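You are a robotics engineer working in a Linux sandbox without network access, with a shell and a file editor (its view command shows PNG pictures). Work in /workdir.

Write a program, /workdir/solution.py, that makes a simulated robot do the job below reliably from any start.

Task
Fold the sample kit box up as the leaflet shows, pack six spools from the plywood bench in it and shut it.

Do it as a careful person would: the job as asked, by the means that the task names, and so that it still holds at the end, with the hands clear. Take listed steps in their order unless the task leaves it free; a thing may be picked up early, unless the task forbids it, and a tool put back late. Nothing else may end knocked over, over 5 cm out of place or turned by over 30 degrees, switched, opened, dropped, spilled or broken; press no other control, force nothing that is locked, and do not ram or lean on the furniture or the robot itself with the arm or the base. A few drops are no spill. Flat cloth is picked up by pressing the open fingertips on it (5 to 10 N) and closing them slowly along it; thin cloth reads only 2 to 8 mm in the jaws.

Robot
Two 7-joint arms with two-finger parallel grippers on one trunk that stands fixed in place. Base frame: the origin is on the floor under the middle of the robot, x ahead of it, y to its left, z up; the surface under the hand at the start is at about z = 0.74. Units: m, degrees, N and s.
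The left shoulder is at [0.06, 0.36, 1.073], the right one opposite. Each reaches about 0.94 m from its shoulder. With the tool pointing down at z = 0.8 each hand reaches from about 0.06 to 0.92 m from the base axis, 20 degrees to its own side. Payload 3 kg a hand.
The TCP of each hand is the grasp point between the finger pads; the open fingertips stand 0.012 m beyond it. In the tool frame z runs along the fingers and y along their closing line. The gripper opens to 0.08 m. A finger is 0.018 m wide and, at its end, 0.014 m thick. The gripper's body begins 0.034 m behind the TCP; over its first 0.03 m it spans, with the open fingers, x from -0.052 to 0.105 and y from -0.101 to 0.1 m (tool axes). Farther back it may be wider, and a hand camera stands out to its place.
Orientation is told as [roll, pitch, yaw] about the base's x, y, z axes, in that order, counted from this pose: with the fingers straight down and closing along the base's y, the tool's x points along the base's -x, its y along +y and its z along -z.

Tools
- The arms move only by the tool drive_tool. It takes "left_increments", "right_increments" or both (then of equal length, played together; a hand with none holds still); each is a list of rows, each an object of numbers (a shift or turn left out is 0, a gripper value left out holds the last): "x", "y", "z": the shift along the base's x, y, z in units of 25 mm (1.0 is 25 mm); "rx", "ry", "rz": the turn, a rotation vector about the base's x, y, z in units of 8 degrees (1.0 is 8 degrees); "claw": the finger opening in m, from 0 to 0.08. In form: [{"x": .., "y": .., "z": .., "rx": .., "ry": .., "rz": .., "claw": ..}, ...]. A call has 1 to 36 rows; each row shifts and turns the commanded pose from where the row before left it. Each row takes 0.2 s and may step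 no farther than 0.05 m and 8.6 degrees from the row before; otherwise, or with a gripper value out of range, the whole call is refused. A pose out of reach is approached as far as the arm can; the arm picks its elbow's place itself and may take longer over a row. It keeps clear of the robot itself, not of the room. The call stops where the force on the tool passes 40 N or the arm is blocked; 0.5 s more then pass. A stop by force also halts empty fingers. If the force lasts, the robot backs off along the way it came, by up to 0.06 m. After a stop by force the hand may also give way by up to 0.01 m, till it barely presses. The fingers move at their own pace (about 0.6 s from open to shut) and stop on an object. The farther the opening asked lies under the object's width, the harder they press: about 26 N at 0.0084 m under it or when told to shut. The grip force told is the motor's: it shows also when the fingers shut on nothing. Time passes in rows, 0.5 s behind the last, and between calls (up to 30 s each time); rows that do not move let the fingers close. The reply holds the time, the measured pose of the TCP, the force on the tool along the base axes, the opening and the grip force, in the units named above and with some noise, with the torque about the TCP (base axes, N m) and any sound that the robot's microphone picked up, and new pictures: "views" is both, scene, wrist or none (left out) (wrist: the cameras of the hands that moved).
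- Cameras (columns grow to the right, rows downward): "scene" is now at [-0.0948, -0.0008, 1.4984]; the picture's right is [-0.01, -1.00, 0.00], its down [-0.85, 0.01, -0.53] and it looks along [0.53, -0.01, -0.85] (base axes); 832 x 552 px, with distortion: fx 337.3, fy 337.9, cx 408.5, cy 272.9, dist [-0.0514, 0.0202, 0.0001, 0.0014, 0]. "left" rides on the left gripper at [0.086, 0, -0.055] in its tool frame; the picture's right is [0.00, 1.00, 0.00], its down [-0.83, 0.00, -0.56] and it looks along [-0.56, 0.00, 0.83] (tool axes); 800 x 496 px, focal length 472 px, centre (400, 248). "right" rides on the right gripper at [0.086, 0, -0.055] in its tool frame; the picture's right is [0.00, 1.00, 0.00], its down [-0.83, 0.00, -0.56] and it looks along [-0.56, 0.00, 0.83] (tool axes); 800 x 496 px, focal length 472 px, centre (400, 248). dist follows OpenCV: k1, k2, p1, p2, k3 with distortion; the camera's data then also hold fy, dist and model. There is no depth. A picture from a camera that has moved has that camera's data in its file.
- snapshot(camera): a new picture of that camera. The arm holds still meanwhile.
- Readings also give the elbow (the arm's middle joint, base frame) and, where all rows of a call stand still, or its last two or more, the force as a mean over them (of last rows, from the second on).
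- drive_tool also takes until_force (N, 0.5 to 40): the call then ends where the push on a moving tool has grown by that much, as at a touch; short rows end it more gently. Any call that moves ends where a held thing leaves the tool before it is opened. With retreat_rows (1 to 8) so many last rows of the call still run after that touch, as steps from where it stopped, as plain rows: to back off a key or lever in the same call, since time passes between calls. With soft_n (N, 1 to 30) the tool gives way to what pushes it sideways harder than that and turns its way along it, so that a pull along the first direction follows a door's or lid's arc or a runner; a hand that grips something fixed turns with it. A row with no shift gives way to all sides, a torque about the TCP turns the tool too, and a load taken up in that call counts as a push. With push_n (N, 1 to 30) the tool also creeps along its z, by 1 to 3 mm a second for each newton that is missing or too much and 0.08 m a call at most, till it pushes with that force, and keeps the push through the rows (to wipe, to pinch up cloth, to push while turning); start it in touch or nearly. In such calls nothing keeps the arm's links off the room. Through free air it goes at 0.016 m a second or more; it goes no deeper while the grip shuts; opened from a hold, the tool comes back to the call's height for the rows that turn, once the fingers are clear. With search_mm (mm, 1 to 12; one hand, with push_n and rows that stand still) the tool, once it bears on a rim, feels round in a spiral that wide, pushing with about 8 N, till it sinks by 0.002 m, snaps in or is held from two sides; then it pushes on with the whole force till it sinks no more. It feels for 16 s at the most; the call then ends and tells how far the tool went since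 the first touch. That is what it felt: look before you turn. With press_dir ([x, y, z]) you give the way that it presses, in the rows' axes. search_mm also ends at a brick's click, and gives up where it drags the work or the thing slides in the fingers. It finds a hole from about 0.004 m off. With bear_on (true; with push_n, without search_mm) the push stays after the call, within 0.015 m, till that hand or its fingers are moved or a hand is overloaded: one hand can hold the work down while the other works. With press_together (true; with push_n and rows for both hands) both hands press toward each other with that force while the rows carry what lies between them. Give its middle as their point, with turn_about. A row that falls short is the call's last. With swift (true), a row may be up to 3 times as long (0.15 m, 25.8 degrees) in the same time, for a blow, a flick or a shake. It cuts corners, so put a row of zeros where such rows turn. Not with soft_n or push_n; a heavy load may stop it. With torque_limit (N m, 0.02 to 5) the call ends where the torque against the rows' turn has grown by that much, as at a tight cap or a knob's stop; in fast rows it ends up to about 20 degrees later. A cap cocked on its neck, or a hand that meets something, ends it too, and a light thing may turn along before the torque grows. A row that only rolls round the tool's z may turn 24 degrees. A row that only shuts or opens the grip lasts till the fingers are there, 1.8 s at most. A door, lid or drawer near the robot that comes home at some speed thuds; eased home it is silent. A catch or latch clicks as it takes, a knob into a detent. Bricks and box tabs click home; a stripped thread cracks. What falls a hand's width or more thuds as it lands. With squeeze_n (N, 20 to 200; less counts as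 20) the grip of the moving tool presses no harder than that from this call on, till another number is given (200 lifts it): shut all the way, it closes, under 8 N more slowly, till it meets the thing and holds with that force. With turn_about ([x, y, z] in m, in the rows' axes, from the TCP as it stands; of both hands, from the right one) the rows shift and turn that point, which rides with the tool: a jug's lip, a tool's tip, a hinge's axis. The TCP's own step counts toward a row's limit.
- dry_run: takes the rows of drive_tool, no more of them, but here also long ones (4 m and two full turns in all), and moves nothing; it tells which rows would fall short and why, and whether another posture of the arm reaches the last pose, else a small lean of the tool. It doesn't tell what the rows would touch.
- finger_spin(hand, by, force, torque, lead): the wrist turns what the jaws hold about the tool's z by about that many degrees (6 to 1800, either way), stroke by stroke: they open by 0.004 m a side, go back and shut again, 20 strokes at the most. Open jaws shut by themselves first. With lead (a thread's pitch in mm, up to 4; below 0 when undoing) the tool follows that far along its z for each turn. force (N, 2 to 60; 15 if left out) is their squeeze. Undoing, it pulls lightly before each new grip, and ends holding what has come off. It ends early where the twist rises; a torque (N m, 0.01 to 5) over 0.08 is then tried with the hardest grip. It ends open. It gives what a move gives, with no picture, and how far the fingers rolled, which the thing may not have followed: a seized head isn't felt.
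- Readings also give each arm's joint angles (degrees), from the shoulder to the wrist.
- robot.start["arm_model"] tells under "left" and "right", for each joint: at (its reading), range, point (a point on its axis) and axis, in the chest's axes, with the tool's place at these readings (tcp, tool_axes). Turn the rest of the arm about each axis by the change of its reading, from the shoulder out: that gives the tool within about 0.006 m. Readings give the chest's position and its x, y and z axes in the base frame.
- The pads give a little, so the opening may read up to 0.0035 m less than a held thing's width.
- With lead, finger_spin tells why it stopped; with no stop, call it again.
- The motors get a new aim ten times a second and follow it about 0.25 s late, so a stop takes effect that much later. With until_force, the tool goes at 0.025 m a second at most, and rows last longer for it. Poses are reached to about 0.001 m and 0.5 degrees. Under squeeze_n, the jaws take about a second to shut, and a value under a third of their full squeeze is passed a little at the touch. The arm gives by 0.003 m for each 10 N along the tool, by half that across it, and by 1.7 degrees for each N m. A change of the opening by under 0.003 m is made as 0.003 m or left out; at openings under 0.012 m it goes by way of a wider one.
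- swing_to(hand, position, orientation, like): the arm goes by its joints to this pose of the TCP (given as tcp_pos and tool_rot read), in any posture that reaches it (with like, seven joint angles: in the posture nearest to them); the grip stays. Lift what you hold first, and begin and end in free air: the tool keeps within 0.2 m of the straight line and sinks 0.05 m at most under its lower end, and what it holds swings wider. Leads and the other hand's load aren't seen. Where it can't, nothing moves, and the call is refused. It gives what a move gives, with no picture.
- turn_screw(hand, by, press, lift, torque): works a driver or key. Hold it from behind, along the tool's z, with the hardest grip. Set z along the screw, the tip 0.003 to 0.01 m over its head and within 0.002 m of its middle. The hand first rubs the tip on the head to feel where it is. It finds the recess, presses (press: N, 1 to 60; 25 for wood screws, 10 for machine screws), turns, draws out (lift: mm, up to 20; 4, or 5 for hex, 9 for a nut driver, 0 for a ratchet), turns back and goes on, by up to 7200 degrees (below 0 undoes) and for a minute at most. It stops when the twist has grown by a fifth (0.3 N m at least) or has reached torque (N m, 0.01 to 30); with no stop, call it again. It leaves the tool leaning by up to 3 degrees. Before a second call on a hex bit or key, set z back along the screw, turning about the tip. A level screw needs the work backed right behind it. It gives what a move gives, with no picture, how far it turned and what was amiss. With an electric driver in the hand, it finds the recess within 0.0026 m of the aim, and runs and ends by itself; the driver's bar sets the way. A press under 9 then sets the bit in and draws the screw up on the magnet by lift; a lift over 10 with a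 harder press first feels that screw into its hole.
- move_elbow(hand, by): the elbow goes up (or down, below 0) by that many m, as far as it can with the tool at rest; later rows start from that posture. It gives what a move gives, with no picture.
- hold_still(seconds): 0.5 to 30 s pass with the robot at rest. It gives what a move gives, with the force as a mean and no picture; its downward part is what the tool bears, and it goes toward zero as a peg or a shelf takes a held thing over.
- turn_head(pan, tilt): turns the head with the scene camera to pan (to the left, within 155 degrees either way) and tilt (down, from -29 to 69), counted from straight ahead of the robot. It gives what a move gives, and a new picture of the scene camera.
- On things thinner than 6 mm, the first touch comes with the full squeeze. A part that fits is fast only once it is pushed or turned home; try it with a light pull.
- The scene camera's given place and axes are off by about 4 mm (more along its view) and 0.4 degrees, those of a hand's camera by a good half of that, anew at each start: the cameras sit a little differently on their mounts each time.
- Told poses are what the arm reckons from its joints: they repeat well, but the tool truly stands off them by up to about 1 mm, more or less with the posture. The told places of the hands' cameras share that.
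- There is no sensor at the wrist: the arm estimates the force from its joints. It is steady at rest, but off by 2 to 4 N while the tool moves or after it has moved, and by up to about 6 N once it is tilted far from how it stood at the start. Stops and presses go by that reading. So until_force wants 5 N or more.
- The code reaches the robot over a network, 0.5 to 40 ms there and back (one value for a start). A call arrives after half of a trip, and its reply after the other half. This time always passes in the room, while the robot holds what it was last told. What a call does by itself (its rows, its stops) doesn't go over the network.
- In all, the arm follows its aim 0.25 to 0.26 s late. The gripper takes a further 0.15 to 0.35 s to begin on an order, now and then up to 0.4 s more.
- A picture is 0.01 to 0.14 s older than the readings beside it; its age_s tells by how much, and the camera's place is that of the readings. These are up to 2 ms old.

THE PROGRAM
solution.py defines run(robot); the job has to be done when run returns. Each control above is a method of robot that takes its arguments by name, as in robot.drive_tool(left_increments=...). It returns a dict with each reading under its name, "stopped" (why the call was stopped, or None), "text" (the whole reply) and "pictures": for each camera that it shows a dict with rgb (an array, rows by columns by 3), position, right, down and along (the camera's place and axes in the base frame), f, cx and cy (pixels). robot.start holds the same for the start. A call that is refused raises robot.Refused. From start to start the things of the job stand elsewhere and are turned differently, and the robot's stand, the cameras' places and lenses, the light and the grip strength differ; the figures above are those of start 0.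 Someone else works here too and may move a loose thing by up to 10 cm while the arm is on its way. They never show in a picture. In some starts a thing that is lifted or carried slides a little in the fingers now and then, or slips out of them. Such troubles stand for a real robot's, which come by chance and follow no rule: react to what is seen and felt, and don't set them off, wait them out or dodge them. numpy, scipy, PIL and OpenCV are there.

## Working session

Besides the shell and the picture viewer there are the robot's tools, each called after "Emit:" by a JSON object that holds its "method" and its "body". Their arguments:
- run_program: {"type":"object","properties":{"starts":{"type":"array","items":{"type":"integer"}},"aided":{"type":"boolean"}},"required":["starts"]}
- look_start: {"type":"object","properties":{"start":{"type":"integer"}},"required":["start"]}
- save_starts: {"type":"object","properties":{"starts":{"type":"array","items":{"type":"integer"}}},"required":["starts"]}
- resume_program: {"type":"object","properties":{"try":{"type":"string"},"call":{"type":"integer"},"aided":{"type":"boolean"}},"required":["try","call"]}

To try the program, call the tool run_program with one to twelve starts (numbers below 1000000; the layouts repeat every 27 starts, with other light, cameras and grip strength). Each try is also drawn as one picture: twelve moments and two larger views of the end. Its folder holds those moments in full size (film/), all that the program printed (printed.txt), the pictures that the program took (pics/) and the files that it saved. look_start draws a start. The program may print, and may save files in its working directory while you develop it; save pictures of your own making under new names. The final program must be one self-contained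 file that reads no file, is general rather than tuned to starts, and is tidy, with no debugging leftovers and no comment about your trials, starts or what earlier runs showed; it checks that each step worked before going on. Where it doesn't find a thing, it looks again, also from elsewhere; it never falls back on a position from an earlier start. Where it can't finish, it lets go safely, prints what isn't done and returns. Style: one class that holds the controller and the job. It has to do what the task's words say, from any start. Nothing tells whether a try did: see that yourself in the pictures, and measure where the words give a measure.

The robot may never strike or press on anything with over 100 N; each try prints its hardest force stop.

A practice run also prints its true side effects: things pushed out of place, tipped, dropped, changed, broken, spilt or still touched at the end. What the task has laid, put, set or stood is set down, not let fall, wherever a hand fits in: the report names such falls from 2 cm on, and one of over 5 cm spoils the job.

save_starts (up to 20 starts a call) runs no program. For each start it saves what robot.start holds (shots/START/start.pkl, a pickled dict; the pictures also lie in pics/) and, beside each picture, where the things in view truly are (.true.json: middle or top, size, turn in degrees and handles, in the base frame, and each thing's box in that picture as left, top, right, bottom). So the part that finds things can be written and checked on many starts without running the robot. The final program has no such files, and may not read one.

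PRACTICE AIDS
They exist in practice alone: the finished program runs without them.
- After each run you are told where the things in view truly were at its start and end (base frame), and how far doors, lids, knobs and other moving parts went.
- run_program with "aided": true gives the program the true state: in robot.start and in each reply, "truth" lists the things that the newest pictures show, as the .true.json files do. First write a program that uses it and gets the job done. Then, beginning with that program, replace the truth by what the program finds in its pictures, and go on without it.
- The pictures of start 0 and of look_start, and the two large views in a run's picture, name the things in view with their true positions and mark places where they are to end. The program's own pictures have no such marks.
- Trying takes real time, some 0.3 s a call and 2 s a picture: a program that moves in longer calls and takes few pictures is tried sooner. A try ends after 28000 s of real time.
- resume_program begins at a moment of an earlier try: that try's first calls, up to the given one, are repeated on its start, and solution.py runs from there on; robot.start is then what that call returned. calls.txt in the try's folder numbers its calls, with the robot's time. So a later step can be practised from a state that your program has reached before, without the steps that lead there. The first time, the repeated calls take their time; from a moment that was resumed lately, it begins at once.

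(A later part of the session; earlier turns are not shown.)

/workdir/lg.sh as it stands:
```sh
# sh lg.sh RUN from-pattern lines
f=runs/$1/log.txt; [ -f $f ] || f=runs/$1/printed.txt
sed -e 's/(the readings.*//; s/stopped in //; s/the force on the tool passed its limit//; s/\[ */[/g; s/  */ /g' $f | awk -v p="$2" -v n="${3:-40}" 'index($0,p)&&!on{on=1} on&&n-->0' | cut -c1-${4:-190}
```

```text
truly, parts that move: sample kit box left lid wing turns from 90 (shut) to 0 (open) degrees: 0 at the start, 0 to 148.3 on the way, 85.9 at the end; sample kit box lid flap turns from 90 (shut) to 0 (open) degrees: 0 at the start, 0 to 112.1 on the way, 63.2 at the end; sample kit box right back ear turns from 90 (shut) to 0 (open) degrees: 0 at the start, -31 to 148.6 on the way, 85.4 at the end; sample kit box lid turns from 90 (shut) to 0 (open) degrees: 0 at the start, -1.4 to 10.3 on the way, -1.3 at the end; sample kit box right lid wing turns from 90 (shut) to 0 (open) degrees: 0 at the start, 0 to 147.6 on the way, 78.5 at the end; sample kit box left back ear turns from 90 (shut) to 0 (open) degrees: 0 at the start, -27.9 to 149.4 on the way, 86.1 at the end; sample kit box right side turns from 90 (shut) to 0 (open) degrees: 0 at the start, 0 to 147.2 on the way, 89.1 at the end; sample kit box left side turns from 90 (shut) to 0 (open) degrees: 0 at the start, 0 to 146.5 on the way, 89.6 at the end
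rolling the front in: stopped in row 4 (left hand): the force on the tool passed its limit at 40 N 
folding the flap: stopped in row 1 (right hand): the force on the tool passed its limit at 40 N 
packing spool 5: the spool is not in the grip
shutting the lid: the lid slipped off the finger
shutting the lid: the lid slipped off the finger
shutting the lid: the lid slipped off the finger
shutting the lid: the lid slipped off the finger
Not done: shutting the lid, and all that follows it.
end call 519 t938 cpu90

start 7: the program ran to its end; ended at 587 s after 303 calls; force stops 1, the hardest at 40 N; side effects: none; picture: runs/053_start7/film.png
truly, at the start (base frame, m): sample kit box middle [0.576, 0.013, 0.741], turned -85.0 degrees; spool middle [0.598, -0.302, 0.752], turned 30.0 degrees; sample kit box inside top [0.578, 0.013, 0.743], turned -85.0 degrees; spool middle [0.505, -0.229, 0.752], turned -19.0 degrees; spool middle [0.631, -0.2, 0.752], turned 38.0 degrees; spool middle [0.501, 0.255, 0.752], turned -96.0 degrees; spool middle [0.667, 0.229, 0.752], turned -35.0 degrees; spool middle [0.643, 0.309, 0.752], turned -46.0 degrees; sample kit box right side middle [0.585, -0.103, 0.741], turned to 0.0 degrees (shut 90.0, open 0.0); sample kit box right front ear middle [0.49, -0.11, 0.741], turned to -0.0 degrees (shut 90.0, open 0.0); sample kit box right back ear middle [0.678, -0.095, 0.741], turned to 0.0 degrees (shut 90.0, open 0.0); sample kit box front wall middle [0.483, 0.005, 0.741], turned to -0.0 degrees (shut 90.0, open 0.0); sample kit box wall top middle [0.458, 0.003, 0.741], turned to -0.0 degrees (shut 90.0, open 0.0); sample kit box inner wall middle [0.434, 0.001, 0.741], turned to 0.0 degrees (shut 90.0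, open 0.0); sample kit box left side middle [0.566, 0.128, 0.741], turned to 0.0 degrees (shut 90.0, open 0.0); sample kit box back wall middle [0.669, 0.02, 0.741], turned to -0.0 degrees (shut 90.0, open 0.0)
truly, at the end (base frame, m): sample kit box middle [0.583, 0.049, 0.741], turned -76.0 degrees; spool middle [0.598, -0.302, 0.752], turned 30.0 degrees; sample kit box inside top [0.584, 0.05, 0.743], turned -76.0 degrees; spool middle [0.505, -0.229, 0.752], turned -19.0 degrees; spool middle [0.631, -0.2, 0.752], turned 38.0 degrees; spool middle [0.501, 0.255, 0.752], turned -96.0 degrees; spool middle [0.667, 0.229, 0.752], turned -35.0 degrees; spool middle [0.643, 0.309, 0.752], turned -46.0 degrees; sample kit box left lid wing middle [0.705, 0.188, 0.82], turned to 1.2 degrees (shut 90.0, open 0.0); sample kit box right side middle [0.605, -0.043, 0.763], turned to 88.8 degrees (shut 90.0, open 0.0); sample kit box left side middle [0.56, 0.141, 0.763], turned to 88.8 degrees (shut 90.0, open 0.0); sample kit box left back ear middle [0.633, 0.134, 0.763], turned to 87.4 degrees (shut 90.0, open 0.0); sample kit box right lid wing middle [0.745, -0.013, 0.829], turned to 54.3 degrees (shut 90.0, open 0.0); sample kit box lid flap middle [0.785, 0.099, 0.877], turned to 0.1 degrees (shut 90.0, open 0.0); sample kit box lid middle [0.729, 0.085, 0.818], turned to 3.9 degrees (shut 90.0, open 0.0); sample kit box right back ear middle [0.667, -0.002, 0.763], turned to 86.4 degrees (shut 90.0, open 0.0)
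truly, parts that move: sample kit box right side turns from 90 (shut) to 0 (open) degrees: 0 at the start, 0 to 146.4 on the way, 88.8 at the end; sample kit box right front ear turns from 90 (shut) to 0 (open) degrees: -0 at the start, -27.9 to 149.7 on the way, 89.5 at the end; sample kit box right back ear turns from 90 (shut) to 0 (open) degrees: 0 at the start, -12.8 to 149.9 on the way, 86.4 at the end; sample kit box front wall turns from 90 (shut) to 0 (open) degrees: -0 at the start, -0 to 91 on the way, 89.4 at the end; sample kit box wall top turns from 90 (shut) to 0 (open) degrees: -0 at the start, -0 to 97.3 on the way, 82 at the end; sample kit box inner wall turns from 90 (shut) to 0 (open) degrees: 0 at the start, 0 to 111.7 on the way, 97 at the end; sample kit box left side turns from 90 (shut) to 0 (open) degrees: 0 at the start, 0 to 145.9 on the way, 88.8 at the end; sample kit box back wall turns from 90 (shut) to 0 (open) degrees: -0 at the start, -0.8 to 90.6 on the way, 41.6 at the end
rolling the front in: stopped in row 2 (right hand): the force on the tool passed its limit at 40 N 
rolling the front in: the inner wall's tabs did not click home
Not done: folding a wing of the lid, and all that follows it.
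end call 303 t588 cpu48

start 8: the program ran to its end; ended at 509 s after 272 calls; force stops 1, the hardest at 40 N; side effects: none; picture: runs/053_start8/film.png
truly, at the start (base frame, m): sample kit box middle [0.466, -0.116, 0.741], turned -97.0 degrees; spool middle [0.432, -0.277, 0.752], turned 12.0 degrees; sample kit box inside top [0.467, -0.117, 0.743], turned -97.0 degrees; spool middle [0.558, 0.121, 0.752], turned -32.0 degrees; spool middle [0.525, -0.395, 0.752], turned 46.0 degrees; spool middle [0.611, 0.196, 0.752], turned -104.0 degrees; spool middle [0.516, -0.3, 0.752], turned 41.0 degrees; spool middle [0.332, 0.14, 0.752], turned -60.0 degrees; sample kit box right side middle [0.451, -0.231, 0.741], turned to 0.0 degrees (shut 90.0, open 0.0); sample kit box right back ear middle [0.543, -0.243, 0.741], turned to 0.0 degrees (shut 90.0, open 0.0); sample kit box right front ear middle [0.356, -0.219, 0.741], turned to -0.0 degrees (shut 90.0, open 0.0); sample kit box left back ear middle [0.572, -0.014, 0.741], turned to 0.0 degrees (shut 90.0, open 0.0); sample kit box left side middle [0.48, -0.002, 0.741], turned to 0.0 degrees (shut 90.0, open 0.0); sample kit box right lid wing middle [0.634, -0.245, 0.741], turned to 0.0 degrees (shut 90.0, open 0.0); sample kit box back wall middle [0.558, -0.128, 0.741], turned to -0.0 degrees (shut 90.0, open 0.0); sample kit box left lid wing middle [0.662, -0.035, 0.741], turned to 0.0 degrees (shut 90.0, open 0.0)
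truly, at the end (base frame, m): sample kit box middle [0.453, -0.142, 0.741], turned -99.0 degrees; spool middle [0.432, -0.277, 0.752], turned 12.0 degrees; sample kit box inside top [0.455, -0.142, 0.743], turned -99.0 degrees; spool middle [0.558, 0.121, 0.752], turned -32.0 degrees; spool middle [0.525, -0.395, 0.752], turned 46.0 degrees; spool middle [0.611, 0.196, 0.752], turned -104.0 degrees; spool middle [0.516, -0.3, 0.752], turned 41.0 degrees; spool middle [0.332, 0.14, 0.752], turned -60.0 degrees; sample kit box right lid wing middle [0.591, -0.272, 0.813], turned to 1.2 degrees (shut 90.0, open 0.0); sample kit box left side middle [0.469, -0.049, 0.763], turned to 89.0 degrees (shut 90.0, open 0.0); sample kit box right side middle [0.438, -0.235, 0.763], turned to 89.5 degrees (shut 90.0, open 0.0); sample kit box left lid wing middle [0.617, -0.067, 0.822], turned to 47.6 degrees (shut 90.0, open 0.0); sample kit box right back ear middle [0.511, -0.222, 0.763], turned to 85.9 degrees (shut 90.0, open 0.0); sample kit box left back ear middle [0.534, -0.084, 0.763], turned to 86.0 degrees (shut 90.0, open 0.0); sample kit box lid flap middle [0.667, -0.178, 0.868], turned to -0.9 degrees (shut 90.0, open 0.0); sample kit box lid middle [0.607, -0.167, 0.811], turned to 8.9 degrees (shut 90.0, open 0.0)
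truly, parts that move: sample kit box right side turns from 90 (shut) to 0 (open) degrees: 0 at the start, 0 to 149.1 on the way, 89.5 at the end; sample kit box right back ear turns from 90 (shut) to 0 (open) degrees: 0 at the start, -18.8 to 149.1 on the way, 85.9 at the end; sample kit box right front ear turns from 90 (shut) to 0 (open) degrees: -0 at the start, -39.2 to 149.2 on the way, 89.5 at the end; sample kit box left back ear turns from 90 (shut) to 0 (open) degrees: 0 at the start, -12.9 to 149.2 on the way, 86 at the end; sample kit box left side turns from 90 (shut) to 0 (open) degrees: 0 at the start, 0 to 146.6 on the way, 89 at the end; sample kit box right lid wing turns from 90 (shut) to 0 (open) degrees: 0 at the start, 0 to 6.5 on the way, 1.2 at the end; sample kit box back wall turns from 90 (shut) to 0 (open) degrees: -0 at the start, -0.2 to 90.7 on the way, 34.2 at the end; sample kit box left lid wing turns from 90 (shut) to 0 (open) degrees: 0 at the start, 0 to 89.7 on the way, 47.6 at the end
folding a wing of the lid: stopped in row 5 (right hand): the force on the tool passed its limit at 40 N 
Not done: folding a wing of the lid, and all that follows it.
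end call 272 t509 cpu42

start 9: the program ran to its end; ended at 784 s after 463 calls; force stops 0; side effects: none; picture: runs/053_start9/film.png
truly, at the start (base frame, m): sample kit box middle [0.446, -0.106, 0.741], turned -87.0 degrees; spool middle [0.459, -0.312, 0.752], turned 70.0 degrees; sample kit box inside top [0.448, -0.105, 0.743], turned -87.0 degrees; spool middle [0.385, 0.148, 0.752], turned -99.0 degrees; spool middle [0.352, -0.283, 0.752], turned -38.0 degrees; spool middle [0.339, -0.371, 0.752], turned 16.0 degrees; spool middle [0.309, 0.127, 0.752], turned -68.0 degrees; spool middle [0.507, 0.129, 0.752], turned -32.0 degrees; sample kit box right side middle [0.452, -0.221, 0.741], turned to 0.0 degrees (shut 90.0, open 0.0); sample kit box left side middle [0.44, 0.01, 0.741], turned to 0.0 degrees (shut 90.0, open 0.0); sample kit box left back ear middle [0.533, 0.014, 0.741], turned to 0.0 degrees (shut 90.0, open 0.0); sample kit box right front ear middle [0.356, -0.226, 0.741], turned to -0.0 degrees (shut 90.0, open 0.0); sample kit box right back ear middle [0.544, -0.216, 0.741], turned to 0.0 degrees (shut 90.0, open 0.0); sample kit box left front ear middle [0.345, 0.005, 0.741], turned to -0.0 degrees (shut 90.0, open 0.0); sample kit box left lid wing middle [0.624, 0.009, 0.741], turned to 0.0 degrees (shut 90.0, open 0.0); sample kit box back wall middle [0.539, -0.101, 0.741], turned to -0.0 degrees (shut 90.0, open 0.0)
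truly, at the end (base frame, m): sample kit box middle [0.447, -0.113, 0.741], turned -89.0 degrees; spool middle [0.427, -0.166, 0.755], turned -38.0 degrees; sample kit box inside top [0.449, -0.113, 0.743], turned -89.0 degrees; spool middle [0.476, -0.164, 0.755], turned 70.0 degrees; spool middle [0.475, -0.06, 0.755], turned -32.0 degrees; spool middle [0.423, -0.062, 0.755], turned -99.0 degrees; spool middle [0.425, -0.116, 0.755], turned 16.0 degrees; spool middle [0.296, 0.194, 0.752], turned -63.0 degrees; sample kit box left lid wing middle [0.597, -0.019, 0.822], turned to 88.6 degrees (shut 90.0, open 0.0); sample kit box right lid wing middle [0.601, -0.201, 0.822], turned to 80.0 degrees (shut 90.0, open 0.0); sample kit box left side middle [0.445, -0.019, 0.763], turned to 89.5 degrees (shut 90.0, open 0.0); sample kit box right side middle [0.45, -0.207, 0.763], turned to 89.4 degrees (shut 90.0, open 0.0); sample kit box left back ear middle [0.515, -0.041, 0.763], turned to 86.1 degrees (shut 90.0, open 0.0); sample kit box right back ear middle [0.519, -0.181, 0.763], turned to 86.1 degrees (shut 90.0, open 0.0); sample kit box lid flap middle [0.657, -0.108, 0.865], turned to 60.3 degrees (shut 90.0, open 0.0); sample kit box lid middle [0.607, -0.109, 0.807], turned to 2.7 degrees (shut 90.0, open 0.0)
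truly, parts that move: sample kit box right side turns from 90 (shut) to 0 (open) degrees: 0 at the start, 0 to 147.4 on the way, 89.4 at the end; sample kit box left side turns from 90 (shut) to 0 (open) degrees: 0 at the start, 0 to 148.1 on the way, 89.5 at the end; sample kit box left back ear turns from 90 (shut) to 0 (open) degrees: 0 at the start, -16.5 to 149.3 on the way, 86.1 at the end; sample kit box right front ear turns from 90 (shut) to 0 (open) degrees: -0 at the start, -31.6 to 149.4 on the way, 89.5 at the end; sample kit box right back ear turns from 90 (shut) to 0 (open) degrees: 0 at the start, -14.4 to 149.1 on the way, 86.1 at the end; sample kit box left front ear turns from 90 (shut) to 0 (open) degrees: -0 at the start, -35 to 149.9 on the way, 89.5 at the end; sample kit box left lid wing turns from 90 (shut) to 0 (open) degrees: 0 at the start, 0 to 152.7 on the way, 88.6 at the end; sample kit box back wall turns from 90 (shut) to 0 (open) degrees: -0 at the start, -0.6 to 90.6 on the way, 35.3 at the end
packing spool 5: the spool is not in the grip
packing spool 6: it found no way there; nothing moved
packing spool 6: it found no way there; nothing moved
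packing spool 6: it found no way there; nothing moved
packing spool 6: it found no way there; nothing moved
packing spool 6: it found no way there; nothing moved
packing spool 6: it found no way there; nothing moved
packing spool 6: it found no way there; nothing moved
packing spool 6: it found no way there; nothing moved
Not done: packing spool 6, and all that follows it.
end call 463 t784 cpu92

start 11: the program ran to its end; ended at 873 s after 473 calls; force stops 4, the hardest at 40 N; side effects: none; picture: runs/053_start11/film.png
truly, at the start (base frame, m): sample kit box middle [0.38, -0.089, 0.741], turned -79.0 degrees; spool middle [0.323, -0.329, 0.752], turned -16.0 degrees; sample kit box inside top [0.381, -0.088, 0.743], turned -79.0 degrees; spool middle [0.505, 0.114, 0.752], turned -91.0 degrees; spool middle [0.409, 0.124, 0.752], turned -16.0 degrees; spool middle [0.415, -0.452, 0.752], turned 4.0 degrees; spool middle [0.282, 0.12, 0.752], turned -99.0 degrees; spool middle [0.479, -0.369, 0.752], turned 42.0 degrees; sample kit box left back ear middle [0.448, 0.042, 0.741], turned to 0.0 degrees (shut 90.0, open 0.0); sample kit box left lid wing middle [0.54, 0.05, 0.741], turned to 0.0 degrees (shut 90.0, open 0.0); sample kit box back wall middle [0.471, -0.071, 0.741], turned to -0.0 degrees (shut 90.0, open 0.0); sample kit box lid middle [0.557, -0.054, 0.741], turned to 0.0 degrees (shut 90.0, open 0.0); sample kit box left side middle [0.357, 0.025, 0.741], turned to 0.0 degrees (shut 90.0, open 0.0); sample kit box lid flap middle [0.639, -0.038, 0.741], turned to 0.0 degrees (shut 90.0, open 0.0); sample kit box right side middle [0.402, -0.202, 0.741], turned to 0.0 degrees (shut 90.0, open 0.0); sample kit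 box right front ear middle [0.308, -0.22, 0.741], turned to -0.0 degrees (shut 90.0, open 0.0)
truly, at the end (base frame, m): sample kit box middle [0.37, -0.113, 0.741], turned -89.0 degrees; sample kit box inside top [0.372, -0.113, 0.743], turned -89.0 degrees; sample kit box right lid wing middle [0.376, -0.203, 0.765], turned to 87.5 degrees (shut 90.0, open 0.0); sample kit box left back ear middle [0.438, -0.042, 0.763], turned to 89.3 degrees (shut 90.0, open 0.0); sample kit box right back ear middle [0.439, -0.182, 0.763], turned to 89.3 degrees (shut 90.0, open 0.0); sample kit box right side middle [0.371, -0.207, 0.763], turned to 89.6 degrees (shut 90.0, open 0.0); sample kit box left lid wing middle [0.374, -0.023, 0.765], turned to 87.5 degrees (shut 90.0, open 0.0); sample kit box left side middle [0.369, -0.019, 0.763], turned to 89.6 degrees (shut 90.0, open 0.0); sample kit box lid middle [0.377, -0.113, 0.781], turned to 95.4 degrees (shut 90.0, open 0.0); sample kit box back wall middle [0.443, -0.112, 0.763], turned to 87.2 degrees (shut 90.0, open 0.0); sample kit box wall top middle [0.301, -0.114, 0.785], turned to 89.5 degrees (shut 90.0, open 0.0); sample kit box lid flap middle [0.31, -0.114, 0.761], turned to 84.2 degrees (shut 90.0, open 0.0); sample kit box inner wall middle [0.305, -0.114, 0.763], turned to 89.6 degrees (shut 90.0, open 0.0); sample kit box front wall middle [0.298, -0.114, 0.763], turned to 89.3 degrees (shut 90.0, open 0.0); box leaflet middle [0.784, -0.102, 0.873], turned -90.0 degrees
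truly, parts that move: sample kit box left back ear turns from 90 (shut) to 0 (open) degrees: 0 at the start, -18.9 to 149.4 on the way, 89.3 at the end; sample kit box left lid wing turns from 90 (shut) to 0 (open) degrees: 0 at the start, 0 to 151.8 on the way, 87.5 at the end; sample kit box back wall turns from 90 (shut) to 0 (open) degrees: -0 at the start, -0.9 to 90.6 on the way, 87.2 at the end; sample kit box lid turns from 90 (shut) to 0 (open) degrees: 0 at the start, -0.4 to 95.4 on the way, 95.4 at the end; sample kit box left side turns from 90 (shut) to 0 (open) degrees: 0 at the start, 0 to 149.4 on the way, 89.6 at the end; sample kit box lid flap turns from 90 (shut) to 0 (open) degrees: 0 at the start, 0 to 116.7 on the way, 84.2 at the end; sample kit box right side turns from 90 (shut) to 0 (open) degrees: 0 at the start, 0 to 149.1 on the way, 89.6 at the end; sample kit box right front ear turns from 90 (shut) to 0 (open) degrees: -0 at the start, -39.1 to 146.9 on the way, 89.5 at the end
rolling the front in: stopped in row 16 (right hand): the force on the tool passed its limit at 40 N 
shutting the lid: the lid slipped off the finger
The box is folded, packed and shut.
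end call 473 t872 cpu89

start 12: the program ran to its end; ended at 510 s after 269 calls; force stops 1, the hardest at 40 N; side effects: none; picture: runs/053_start12/film.png
truly, at the start (base frame, m): sample kit box middle [0.428, -0.055, 0.741], turned -103.0 degrees; spool middle [0.351, -0.272, 0.752], turned -44.0 degrees; sample kit box inside top [0.429, -0.055, 0.743], turned -103.0 degrees; spool middle [0.476, 0.142, 0.752], turned -7.0 degrees; spool middle [0.315, 0.191, 0.752], turned -100.0 degrees; spool middle [0.385, 0.12, 0.752], turned -107.0 degrees; spool middle [0.544, -0.298, 0.752], turned 9.0 degrees; spool middle [0.496, -0.373, 0.752], turned 3.0 degrees; sample kit box left back ear middle [0.543, 0.038, 0.741], turned to 0.0 degrees (shut 90.0, open 0.0); sample kit box left side middle [0.453, 0.058, 0.741], turned to 0.0 degrees (shut 90.0, open 0.0); sample kit box left lid wing middle [0.63, 0.008, 0.741], turned to 0.0 degrees (shut 90.0, open 0.0); sample kit box left front ear middle [0.36, 0.079, 0.741], turned to -0.0 degrees (shut 90.0, open 0.0); sample kit box right back ear middle [0.493, -0.188, 0.741], turned to 0.0 degrees (shut 90.0, open 0.0); sample kit box right lid wing middle [0.584, -0.198, 0.741], turned to 0.0 degrees (shut 90.0, open 0.0); sample kit box back wall middle [0.519, -0.075, 0.741], turned to -0.0 degrees (shut 90.0, open 0.0); sample kit box lid middle [0.605, -0.094, 0.741], turned to 0.0 degrees (shut 90.0, open 0.0)
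truly, at the end (base frame, m): sample kit box middle [0.416, -0.082, 0.741], turned -110.0 degrees; spool middle [0.351, -0.272, 0.752], turned -44.0 degrees; sample kit box inside top [0.418, -0.082, 0.743], turned -110.0 degrees; spool middle [0.476, 0.142, 0.752], turned -7.0 degrees; spool middle [0.315, 0.191, 0.752], turned -100.0 degrees; spool middle [0.385, 0.12, 0.752], turned -107.0 degrees; spool middle [0.544, -0.298, 0.752], turned 9.0 degrees; spool middle [0.496, -0.373, 0.752], turned 3.0 degrees; sample kit box right lid wing middle [0.528, -0.234, 0.815], turned to 1.3 degrees (shut 90.0, open 0.0); sample kit box lid flap middle [0.622, -0.156, 0.866], turned to 0.1 degrees (shut 90.0, open 0.0); sample kit box right back ear middle [0.458, -0.171, 0.763], turned to 86.1 degrees (shut 90.0, open 0.0); sample kit box lid middle [0.562, -0.134, 0.813], turned to -0.4 degrees (shut 90.0, open 0.0); sample kit box left side middle [0.448, 0.007, 0.763], turned to 89.3 degrees (shut 90.0, open 0.0); sample kit box right side middle [0.384, -0.17, 0.763], turned to 90.3 degrees (shut 90.0, open 0.0); sample kit box left lid wing middle [0.6, -0.036, 0.815], turned to 1.0 degrees (shut 90.0, open 0.0); sample kit box left back ear middle [0.505, -0.04, 0.763], turned to 86.3 degrees (shut 90.0, open 0.0)
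truly, parts that move: sample kit box left back ear turns from 90 (shut) to 0 (open) degrees: 0 at the start, -32.9 to 149.7 on the way, 86.3 at the end; sample kit box left side turns from 90 (shut) to 0 (open) degrees: 0 at the start, 0 to 147.7 on the way, 89.3 at the end; sample kit box left lid wing turns from 90 (shut) to 0 (open) degrees: 0 at the start, 0 to 4.1 on the way, 1 at the end; sample kit box left front ear turns from 90 (shut) to 0 (open) degrees: -0 at the start, -33 to 86.5 on the way, 86.4 at the end; sample kit box right back ear turns from 90 (shut) to 0 (open) degrees: 0 at the start, -16.1 to 149.5 on the way, 86.1 at the end; sample kit box right lid wing turns from 90 (shut) to 0 (open) degrees: 0 at the start, 0 to 6.4 on the way, 1.3 at the end; sample kit box back wall turns from 90 (shut) to 0 (open) degrees: -0 at the start, -1 to 90.6 on the way, 40.6 at the end; sample kit box lid turns from 90 (shut) to 0 (open) degrees: 0 at the start, -0.4 to 6.4 on the way, -0.4 at the end
rolling the front in: stopped in row 16 (left hand): the force on the tool passed its limit at 40 N 
Not done: folding a wing of the lid, and all that follows it.
end call 269 t510 cpu39

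start 13: the program ran to its end; ended at 994 s after 542 calls; force stops 4, the hardest at 40 N; side effects: none; picture: runs/053_start13/film.png
truly, at the start (base frame, m): sample kit box middle [0.495, 0.022, 0.741], turned -109.0 degrees; spool middle [0.642, -0.217, 0.752], turned 0.0 degrees; sample kit box inside top [0.497, 0.021, 0.743], turned -109.0 degrees; spool middle [0.482, -0.186, 0.752], turned 14.0 degrees; spool middle [0.398, 0.217, 0.752], turned -102.0 degrees; spool middle [0.509, -0.294, 0.752], turned -12.0 degrees; spool middle [0.475, 0.294, 0.752], turned -44.0 degrees; spool middle [0.554, 0.24, 0.752], turned -38.0 degrees; sample kit box left front ear middle [0.442, 0.162, 0.741], turned to -0.0 degrees (shut 90.0, open 0.0); sample kit box left side middle [0.532, 0.132, 0.741], turned to 0.0 degrees (shut 90.0, open 0.0); sample kit box front wall middle [0.407, 0.052, 0.741], turned to -0.0 degrees (shut 90.0, open 0.0); sample kit box left back ear middle [0.62, 0.102, 0.741], turned to 0.0 degrees (shut 90.0, open 0.0); sample kit box wall top middle [0.383, 0.06, 0.741], turned to -0.0 degrees (shut 90.0, open 0.0); sample kit box inner wall middle [0.36, 0.067, 0.741], turned to 0.0 degrees (shut 90.0, open 0.0); sample kit box right lid wing middle [0.636, -0.137, 0.741], turned to 0.0 degrees (shut 90.0, open 0.0); sample kit box right back ear middle [0.546, -0.117, 0.741], turned to 0.0 degrees (shut 90.0, open 0.0)
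truly, at the end (base frame, m): sample kit box middle [0.43, 0.043, 0.741], turned -114.0 degrees; sample kit box inside top [0.432, 0.043, 0.743], turned -114.0 degrees; sample kit box right back ear middle [0.465, -0.048, 0.763], turned to 89.4 degrees (shut 90.0, open 0.0); sample kit box left side middle [0.468, 0.129, 0.763], turned to 89.6 degrees (shut 90.0, open 0.0); sample kit box left lid wing middle [0.47, 0.12, 0.765], turned to 102.0 degrees (shut 90.0, open 0.0); sample kit box right lid wing middle [0.399, -0.038, 0.765], turned to 99.9 degrees (shut 90.0, open 0.0); sample kit box right side middle [0.392, -0.043, 0.763], turned to 89.6 degrees (shut 90.0, open 0.0); sample kit box back wall middle [0.497, 0.014, 0.763], turned to 87.6 degrees (shut 90.0, open 0.0); sample kit box wall top middle [0.368, 0.071, 0.785], turned to 82.8 degrees (shut 90.0, open 0.0); sample kit box lid middle [0.436, 0.041, 0.781], turned to 95.2 degrees (shut 90.0, open 0.0); sample kit box inner wall middle [0.371, 0.07, 0.764], turned to 96.1 degrees (shut 90.0, open 0.0); sample kit box front wall middle [0.365, 0.073, 0.763], turned to 89.4 degrees (shut 90.0, open 0.0); sample kit box lid flap middle [0.375, 0.068, 0.761], turned to 84.4 degrees (shut 90.0, open 0.0)
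truly, parts that move: sample kit box left front ear turns from 90 (shut) to 0 (open) degrees: -0 at the start, -27.9 to 149.7 on the way, 89.5 at the end; sample kit box left side turns from 90 (shut) to 0 (open) degrees: 0 at the start, 0 to 146.5 on the way, 89.6 at the end; sample kit box front wall turns from 90 (shut) to 0 (open) degrees: -0 at the start, -0 to 91 on the way, 89.4 at the end; sample kit box left back ear turns from 90 (shut) to 0 (open) degrees: 0 at the start, -27.9 to 149 on the way, 86 at the end; sample kit box wall top turns from 90 (shut) to 0 (open) degrees: -0 at the start, -0 to 84.3 on the way, 82.8 at the end; sample kit box inner wall turns from 90 (shut) to 0 (open) degrees: 0 at the start, -0.3 to 110.9 on the way, 96.1 at the end; sample kit box right lid wing turns from 90 (shut) to 0 (open) degrees: 0 at the start, 0 to 172 on the way, 99.9 at the end; sample kit box right back ear turns from 90 (shut) to 0 (open) degrees: 0 at the start, -11.8 to 148.3 on the way, 89.4 at the end
rolling the front in: the inner wall's tabs did not click home
folding a wing of the lid: stopped in row 11 (left hand): the force on the tool passed its limit at 40 N 
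folding a wing of the lid: stopped in row 12 (right hand): the force on the tool passed its limit at 40 N 
While carrying a spool: stopped in row 5 (left hand): the held thing left the tool; the commanded pose is now the measured one
packing spool 3: the spool has slipped out of the grip
While carrying a spool: stopped in row 8 (left hand): the held thing left the tool; the commanded pose is now the measured one
packing spool 3: the spool has slipped out of the grip
The box is folded, packed and shut.
end call 542 t994 cpu87
```

```bash
cd /workdir
cat > lw.sh <<'E'
# sh lw.sh RUN from-pattern lines : log without swings/parks
sh lg.sh "$1" "$2" 999 ${4:-165} | grep -v "swing_to\| wait \|2[34][0-9]\.[0-9 ]*\] F.*2[34][0-9]\.[0-9 ]*\] F" | sed 's/ !TOP=90([0-9]*)//; s/ !IN=90([0-9]*)//; s/ \]/]/g' | head -${3:-30}
E
sh lw.sh 053_start12 "== folding a wing" 26; echo; sh lw.sh 053_start7 "== folding a wing" 26
```

```text
== folding a wing of the lid (call 179, t323)
 fold_wing['left', 0] merits[25]
185 t338 L[168.7 159.7 112.5] F[-3 -2 1] o25.6 R[-30.4 -12.3 84.4] F[1 -2 2] o69.8 
 fit@188 ok 402/444 [433. -59.3 740.3 -13.6] err[0. -0.3 -0.6] t0
189 t341 L[169.6 110.3 62.8] F[-2 0 2] o0.0 R[-29.9 -12.2 3.9] F[-2 -3 23] o69.8 
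190 t344 L[79.8 110.4 96.9] F[-2 0 0] o0.0 (r F[-1 -3 22]) 
191 t348 L[65.5 94.7 97.1] F[-2 1 0] o39.4 (r F[-1 -2 22]) 
192 t351 L[65.2 71.4 97.1] F[-2 -1 0] o14.4 (r F[-1 -2 22]) 
193 t353 L[65. 71.2 96.6] F[-2 0 2] o9.0 (r F[-1 -2 22]) 
195 t359 L[76.5 150.3 97.] F[-1 1 0] o80.0 (r F[0 -2 22]) 
196 t360 R[-29.3 -12.5 89.9] F[2 0 -1] o69.8 
 fit@203 ok*** 1002/1086 [429.4 -66. 740.3 -15.3] err[0.4 0. -0.3] t0 BW=39(?)[46/53] LID=-0(-0)[17/21] lw=1(1)[119/121] rw=2(1)[117/121]
 fold_wing['left', 1] merits[24]
206 t381 L[173.1 160.1 107.5] F[-3 0 1] o8.0 R[-29.6 -12.3 84.6] F[1 1 1] o69.8 
 fit@209 ok 407/432 [428.8 -66.2 740.3 -15.2] err[-0.2 -0.2 -0.2] t0
210 t385 L[172.6 110.1 57.5] F[-2 0 2] o0.0 R[-29.9 -12.1 4.] F[-2 -3 24] o69.8 
211 t389 L[80.2 110. 95.9] F[-1 1 0] o0.0 (r F[-2 -3 25]) 
212 t392 L[66. 93.9 96.6] F[-4 0 0] o40.0 (r F[-2 -3 25]) 
213 t396 L[65.4 70.2 95.8] F[-1 0 -1] o15.0 (r F[-1 -3 25]) 
214 t398 L[65.7 70.3 96.2] F[-2 -1 -1] o3.8 (r F[-1 -2 24]) 
216 t404 L[76.3 149. 95.9] F[-3 0 1] o80.0 (r F[-1 -2 25]) 
217 t406 R[-29. -11.2 89.2] F[2 1 0] o69.8 
 fit@225 ok*** 1026/1127 [424.6 -71.7 740.3 -17.2] err[0.6 -0.7 -0.2] t0 BW=40(?)[46/51] LID=-1(-0)[19/22] lw=1(1)[119/121] rw=3(1)[116/122]
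 spools 6 err[0.5 1.7 1.6 3.5 1.5 1.6] true 6 tilts [0, 0, 0, 0, 0, 0]
 fold_wing['left', 2] merits[24]
228 t427 L[172.3 160.5 108.3] F[-2 0 0] o0.0 R[-29.7 -12.3 85.] F[2 -2 1] o69.8 

== folding a wing of the lid (call 215, t406)
 fold_wing['right', 0] merits[25]
219 t418 L[-30.4 11.7 85.1] F[0 0 2] o69.8 R[171.4 -159.6 111.] F[2 0 -2] o0.0 
 fit@222 ok 323/369 [592.2 25.3 741.3 6.] err[0.2 -0.7 0.] t0
223 t422 L[-29.7 12.4 3.1] F[-5 4 18] o69.8 R[171.3 -109.6 60.] F[3 0 -1] o0.0 
224 t425 (l F[-4 4 17]) R[80.1 -110.1 95.2] F[5 0 -2] o0.0 
225 t429 (l F[-3 3 17]) R[66.2 -93.9 96.3] F[3 -1 -1] o40.1 
226 t432 (l F[-3 3 17]) R[65.5 -70.5 96.4] F[3 0 -2] o14.9 
227 t434 (l F[-3 3 17]) R[65.2 -70.4 96.7] F[3 0 -2] o7.9 
229 t440 (l F[-2 3 17]) R[77. -149.5 96.4] F[2 0 -2] o79.9 
230 t442 L[-28.6 11.5 90.2] F[0 1 0] o69.8 
 fit@238 ok*** 1038/1121 [589.1 31.2 741.3 7.3] err[0.1 0.2 -0.7] t0 BW=38(?)[51/53] LID=1(-0)[17/21] lw=2(1)[112/113] rw=1(1)[112/123]
 fold_wing['right', 1] merits[25]
241 t463 L[-30.3 11.6 84.1] F[-1 0 1] o69.8 R[174.4 -160.7 106.9] F[2 -1 -2] o0.0 
 fit@244 ok 356/392 [588.8 30.8 741.3 7.3] err[-0.2 -0.2 -0.7] t0
245 t467 L[-29.1 11.7 3.1] F[-6 2 16] o69.8 R[174.7 -110.6 56.4] F[2 -1 -2] o0.0 
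246 t471 (l F[-4 2 18]) R[80.4 -111.4 96.5] F[5 0 -4] o0.0 
247 t475 (l F[-3 1 18]) R[65.3 -94.9 97.1] F[2 -1 -2] o39.8 
248 t479 (l F[-3 1 18]) R[64.6 -71.8 96.9] F[2 0 -3] o14.9 
249 t481 (l F[-3 1 18]) R[64.3 -71.7 97.1] F[2 0 -3] o3.8 
251 t487 (l F[-5 3 20]) R[76.1 -150. 97.2] F[2 2 -2] o79.9 
252 t488 L[-28.7 11.3 89.4] F[0 0 1] o69.8 
 fit@260 ok*** 1044/1128 [586.3 35.5 741.3 8.4] err[0.3 0.5 -0.6] t0 BW=39(?)[54/55] LID=1(-0)[18/21] lw=2(1)[110/112] rw=1(1)[116/126]
 fold_wing['right', 2] merits[25]
263 t509 L[-30.1 11.7 84.5] F[-1 1 3] o69.8 R[173. -160.7 108.2] F[2 -1 -3] o0.0 
 fit@266 ok 359/388 [586.1 34.8 741.3 8.4] err[0.1 -0.2 -0.6] t0
```

```bash
cd /workdir && for s in 1 6 9 13; do echo "--- $s"; grep -E "^==|fit@|move_spool|^[a-zA-Z]" runs/053_start$s/log.txt | awk '/== raising/{on=1} on' | grep -v "fit@[0-9]* ok [0-9]*/[0-9]* \[.*\] t0\( !.*\)\?$" | sed -E 's/ +/ /g; s/ !(TOP|IN)=90\([0-9]*\)//g; s/\[[0-9]+\/[0-9]+\]//g; s/ err\[[^]]*\]//; s/ [0-9]+\/[0-9]+ / /; s/ 7[34][0-9]\.[0-9 ]/ /; s/ \(call.*//; s/\(the readings.*//; s/move_spool\[//; s/\.0//g' | cut -c1-150 | awk '/^==/{printf "%s", substr($0,4,12); next} {print}'; done
```

```text
--- 1
raising the  fit@184 ok*** [505. 49.2  6.9] t0 BW=43(?) LID=0(0)
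folding a wi fit@211 ok*** [501.7 56.2  8.2] t0 BW=39(?) LID=0(-0) lw=2(1) rw=1(1)
 fit@232 ok*** [499. 60.4  9.8] t0 BW=43(?) LID=1(1) lw=2(1) rw=86(86)
folding the  fit@264 ok*** [496.8 62.1  7.9] t0 BW=45(?) LID=2(2) FLAP=62(62)
folding a wi fit@291 ok*** [495.7 56.7  6.3] t0 BW=45(?) LID=1(?) lw=90(90) rw=85(86)
packing spoo 'left', [398, 245, 764], [-23, 52, 27], -45, -45, 0] merits[25]
 fit@310 ok*** [495.4 56.6  6.4] t0 BW=45(?) LID=1(?)
packing spoo 'right', [401, -181, 764], [-23, -52, 27], 45, 45, 0] merits[25]
 fit@329 ok*** [494.7 55.8  6.5] t0 BW=45(?) LID=1(?)
packing spoo 'left', [659, 256, 764], [27, 52, 27], -135, -135, 0] merits[25]
 fit@348 ok*** [494.8 56.3  6.7] t0 BW=45(?) LID=0(1)
packing spoo 'right', [699, -166, 764], [27, -52, 27], -45, -45, 0] merits[25]
 fit@369 ok*** [494.4 55.8  6.6] t0 BW=45(?) LID=1(?)
packing spoo 'left', [578, 324, 764], [27, 0, 27], -45, -45, 0] merits[25]
 fit@388 ok*** [494.5 55.8  6.6] t0 BW=45(?) LID=1(?)
packing spoo 'right', [484, -288, 764], [-23, 0, 27], 45, 45, 0] merits[25]
 fit@407 ok*** [493.9 56.3  6.5] t0 BW=44(?) LID=1(1)
shutting the fit@420 ok*** [494.2 55.7  6.3] t0 BW=92(91) LID=65(67)
 fit@438 ok*** [493. 56.1  7. ] t0 BW=87(87) LID=93(96) FLAP=86(84)
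The box is folded, packed and shut.
end call 438 t770 cpu69
--- 6
raising the  fit@200 ok*** [378. 22.1  15.4] t0 BW=42(?) LID=1(0)
folding a wi fit@223 ok*** [368.2 30.5  13.7] t0 BW=43(?) LID=1(0) lw=2(1) rw=84(84)
folding the folding the flap: stopped in row 1 (right hand): the force on the tool passed its limit at 40 N 
 fit@255 ok*** [352.1 22.9  17.8] t0 BW=43(?) LID=1(0) FLAP=64(63)
folding a wi fit@283 ok*** [352. 16.8  16.1] t0 BW=44(?) LID=1(1) lw=87(86) rw=84(84)
packing spoo 'left', [362, 209, 763], [27, 52, 27], -15, 45, 0] merits[25]
 fit@305 ok [351.3 17.6  16.1] t0 BW=44(?) LID=1(1)
packing spoo 'left', [269, 188, 763], [-23, 52, 27], -60, -45, 14] merits[0, 0, 0, 25]
 fit@325 ok [351.1 17.7  16.1] t0 BW=44(?) LID=1(1)
packing spoo 'right', [263, -222, 763], [-23, -52, 27], 45, 45, 14] merits[-23, -23, -23, 15]
 fit@347 ok [351.3 17.8  16.1] t0 BW=44(?) LID=1(1)
packing spoo 'left', [443, 194, 763], [27, -52, 27], -90, -45, 0] merits[25]
 fit@366 ok** [351.5 17.8  16.1] t0 BW=28(?) LID=-1(-1)
packing spoo 'right', [520, -242, 763], [27, 0, 27], 45, 45, 0] merits[25]
packing spool 5: the spool is not in the grip
 fit@381 ok* [351.1 17.7  16.1] t0 BW=28(?) LID=-1(-1)
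 'right', [439, -326, 763], [-23, 0, 27], 45, 45, 0] merits[25]
 fit@400 ok* [350. 18.  15.9] t0 BW=29(?) LID=-1(-1)
packing spoo 'right', [580, -304, 763], [27, 0, 27], 45, 45, 0] merits[25]
 fit@419 ok* [350. 17.8  16. ] t0 BW=29(?) LID=-1(-1)
shutting the fit@431 ok*** [348.6 24.5  19.6] t0 BW=26(27) LID=2(-1)
shutting the lid: the lid slipped off the finger
 fit@443 ok*** [353.4 23.1  21. ] t0 BW=27(?) LID=0(-1) FLAP=63(63)
 fit@456 ok*** [351.9 29.5  24.7] t0 BW=25(26) LID=3(-1)
shutting the lid: the lid slipped off the finger
 fit@466 ok*** [356.5 28.1  26.1] t0 BW=28(28) LID=-0(-1) FLAP=64(63) !rw=84(79)
 fit@479 ok*** [354.2 34.6  29.8] t0 BW=26(27) LID=1(-1)
shutting the lid: the lid slipped off the finger
 fit@491 ok*** [358.9 33.4  31.3] t0 BW=27(28) LID=0(-1) FLAP=63(63) !rw=84(79)
 fit@506 ok*** [356.2 39.5  35.3] t0 BW=27(28) LID=2(-1)
shutting the lid: the lid slipped off the finger
 fit@518 ok*** [360.5 39.9  36.5] t0 BW=27(28) LID=0(-1) FLAP=63(63) !rw=84(78)
Not done: shutting the lid, and all that follows it.
end call 519 t938 cpu90
--- 9
raising the  fit@185 ok*** [ 451.4 -110.5 2.8] t0 BW=42(?) LID=1(0)
folding a wi fit@207 ok*** [ 450.4 -104.8 4.4] t0 BW=44(?) LID=4(3) lw=1(1) rw=81(80)
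folding the  fit@236 ok*** [ 448.6 -104.1 3.2] t0 BW=47(?) LID=3(4) FLAP=62(60)
folding a wi fit@258 ok*** [ 447.5 -109.1 1.9] t0 BW=45(?) LID=5(5) lw=88(89) rw=41(80)
 fit@285 ok*** [ 448.6 -109.7 2. ] t0 BW=35(?) LID=3(?) lw=89(89) rw=80(80)
packing spoo 'right', [353, -284, 764], [-23, -52, 27], 45, 45, 0] merits[21]
 fit@307 ok*** [ 448.6 -111.4 2.3] t0 BW=35(?) LID=3(?)
packing spoo 'right', [461, -311, 764], [27, -52, 27], -45, -45, 0] merits[25]
 fit@329 ok* [ 448.3 -113.9 1.8] t0 BW=35(?) LID=3(?)
packing spoo 'left', [508, 130, 764], [27, 52, 27], -135, -135, 0] merits[25]
 fit@348 ok** [ 448. -113.7 1.9] t0 BW=35(?) LID=3(?)
packing spoo 'left', [384, 146, 764], [-23, 52, 27], -45, -45, 0] merits[25]
 fit@367 ok*** [ 448. -113.4 1.9] t0 BW=35(?) LID=3(?)
packing spoo 'left', [308, 125, 764], [-23, 0, 27], -45, -45, 0] merits[25]
packing spool 5: the spool is not in the grip
 fit@385 ok*** [ 448. -113.5 1.8] t0 BW=36(?) LID=3(?)
 'right', [340, -370, 764], [-23, 0, 27], 45, 45, 14] merits[9, 9, 8, 25]
 fit@407 ok*** [ 448.1 -113.7 1.8] t0 BW=35(?) LID=3(3)
packing spoopacking spool 6: it found no way there; nothing moved
 fit@414 ok*** [ 448.1 -113.7 1.8] t0 BW=35(?) LID=3(?)
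packing spool 6: it found no way there; nothing moved
 fit@421 ok*** [ 448.1 -113.8 1.8] t0 BW=35(?) LID=3(3)
packing spool 6: it found no way there; nothing moved
 fit@428 ok*** [ 448. -113.6 1.8] t0 BW=35(?) LID=3(?)
packing spool 6: it found no way there; nothing moved
 fit@435 ok*** [ 448. -113.6 1.8] t0 BW=35(?) LID=3(?)
packing spool 6: it found no way there; nothing moved
 fit@442 ok*** [ 448.1 -113.6 1.8] t0 BW=35(?) LID=3(3)
packing spool 6: it found no way there; nothing moved
 fit@449 ok*** [ 448. -113.6 1.8] t0 BW=35(?) LID=3(3)
packing spool 6: it found no way there; nothing moved
 fit@456 ok*** [ 448. -113.5 1.8] t0 BW=35(?) LID=3(?)
packing spool 6: it found no way there; nothing moved
 fit@463 ok [ 447.9 -113.5 1.8] t0 BW=35(?) LID=3(3)
Not done: packing spool 6, and all that follows it.
end call 463 t784 cpu92
--- 13
raising the  fit@206 ok*** [506.2 12.4  -20.1] t0 BW=41(?) LID=2(0)
folding a wifolding a wing of the lid: stopped in row 11 (left hand): the force on the tool passed its limit at 40 N 
 fit@234 ok*** [487.6 38.7  -23.7] t0 BW=40(?) LID=1(-0) lw=-1(?) rw=19(17)
 fit@263 ok*** [484.7 45.8  -26.4] t0 BW=42(?) LID=3(0) lw=-1(?) rw=34(102)
 fit@286 ok*** [485.3 45.2  -26.5] t0 BW=36(?) LID=0(-1) lw=-3(?) rw=98(100)
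folding the  fit@314 ok*** [485.6 47.3  -28. ] t0 BW=45(?) LID=2(1) FLAP=62(61)
folding a wifolding a wing of the lid: stopped in row 12 (right hand): the force on the tool passed its limit at 40 N 
 fit@338 ok*** [443.2 41.  -25.1] t0 BW=42(43) LID=1(0) lw=16(18) rw=97(100)
 fit@367 ok*** [436.2 39.6  -22.3] t0 BW=44(?) LID=1(1) lw=103(102) rw=96(100)
packing spoo 'left', [398, 216, 762], [-23, 52, 27], -45, -45, 0] merits[25]
 fit@386 ok*** [434.7 41.1  -21.8] t0 BW=44(?) LID=1(0)
packing spoo 'right', [483, -187, 762], [27, -52, 27], 45, -45, 0] merits[25]
 fit@405 ok*** [434.5 41.5  -21.9] t0 BW=44(?) LID=1(0)
packing spoo 'left', [553, 234, 762], [27, 52, 27], -135, -135, 0] merits[25]
While carrying a spool: stopped in row 5 (left hand): the held thing left the tool; the commanded pose is now the measured one
packing spool 3: the spool has slipped out of the grip
 fit@421 ok*** [434.5 41.3  -21.8] t0 BW=44(?) LID=1(0)
 'left', [552, 237, 762], [27, 52, 27], -135, -135, 0] merits[25]
While carrying a spool: stopped in row 8 (left hand): the held thing left the tool; the commanded pose is now the measured one
packing spool 3: the spool has slipped out of the grip
 fit@437 ok*** [434.4 41.3  -21.8] t0 BW=44(?) LID=1(0)
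 'left', [464, 187, 762], [27, 52, 27], -120, -135, 0] merits[25]
 fit@456 ok*** [434.5 41.3  -21.8] t0 BW=44(?) LID=1(0)
packing spoo 'left', [475, 293, 762], [-23, -52, 27], -45, -45, 0] merits[25]
 fit@475 ok*** [432.2 40.4  -22.1] t0 BW=43(?) LID=1(0)
packing spoo 'right', [640, -218, 762], [27, 0, 27], 45, 45, 0] merits[25]
 fit@494 ok*** [432.4 40.4  -22.1] t0 BW=43(?) LID=1(0)
packing spoo 'right', [508, -294, 762], [-23, 0, 27], 45, 45, 0] merits[25]
 fit@513 ok*** [430.8 42.3  -22.5] t0 BW=43(?) LID=1(0)
shutting the fit@525 ok*** [430.3 42.4  -22.5] t0 BW=89(91) LID=69(67) !rbe=86(90)
 fit@542 ok*** [430.2 42.8  -24.1] t0 BW=88(88) LID=94(95) FLAP=85(84)
The box is folded, packed and shut.
end call 542 t994 cpu87
```

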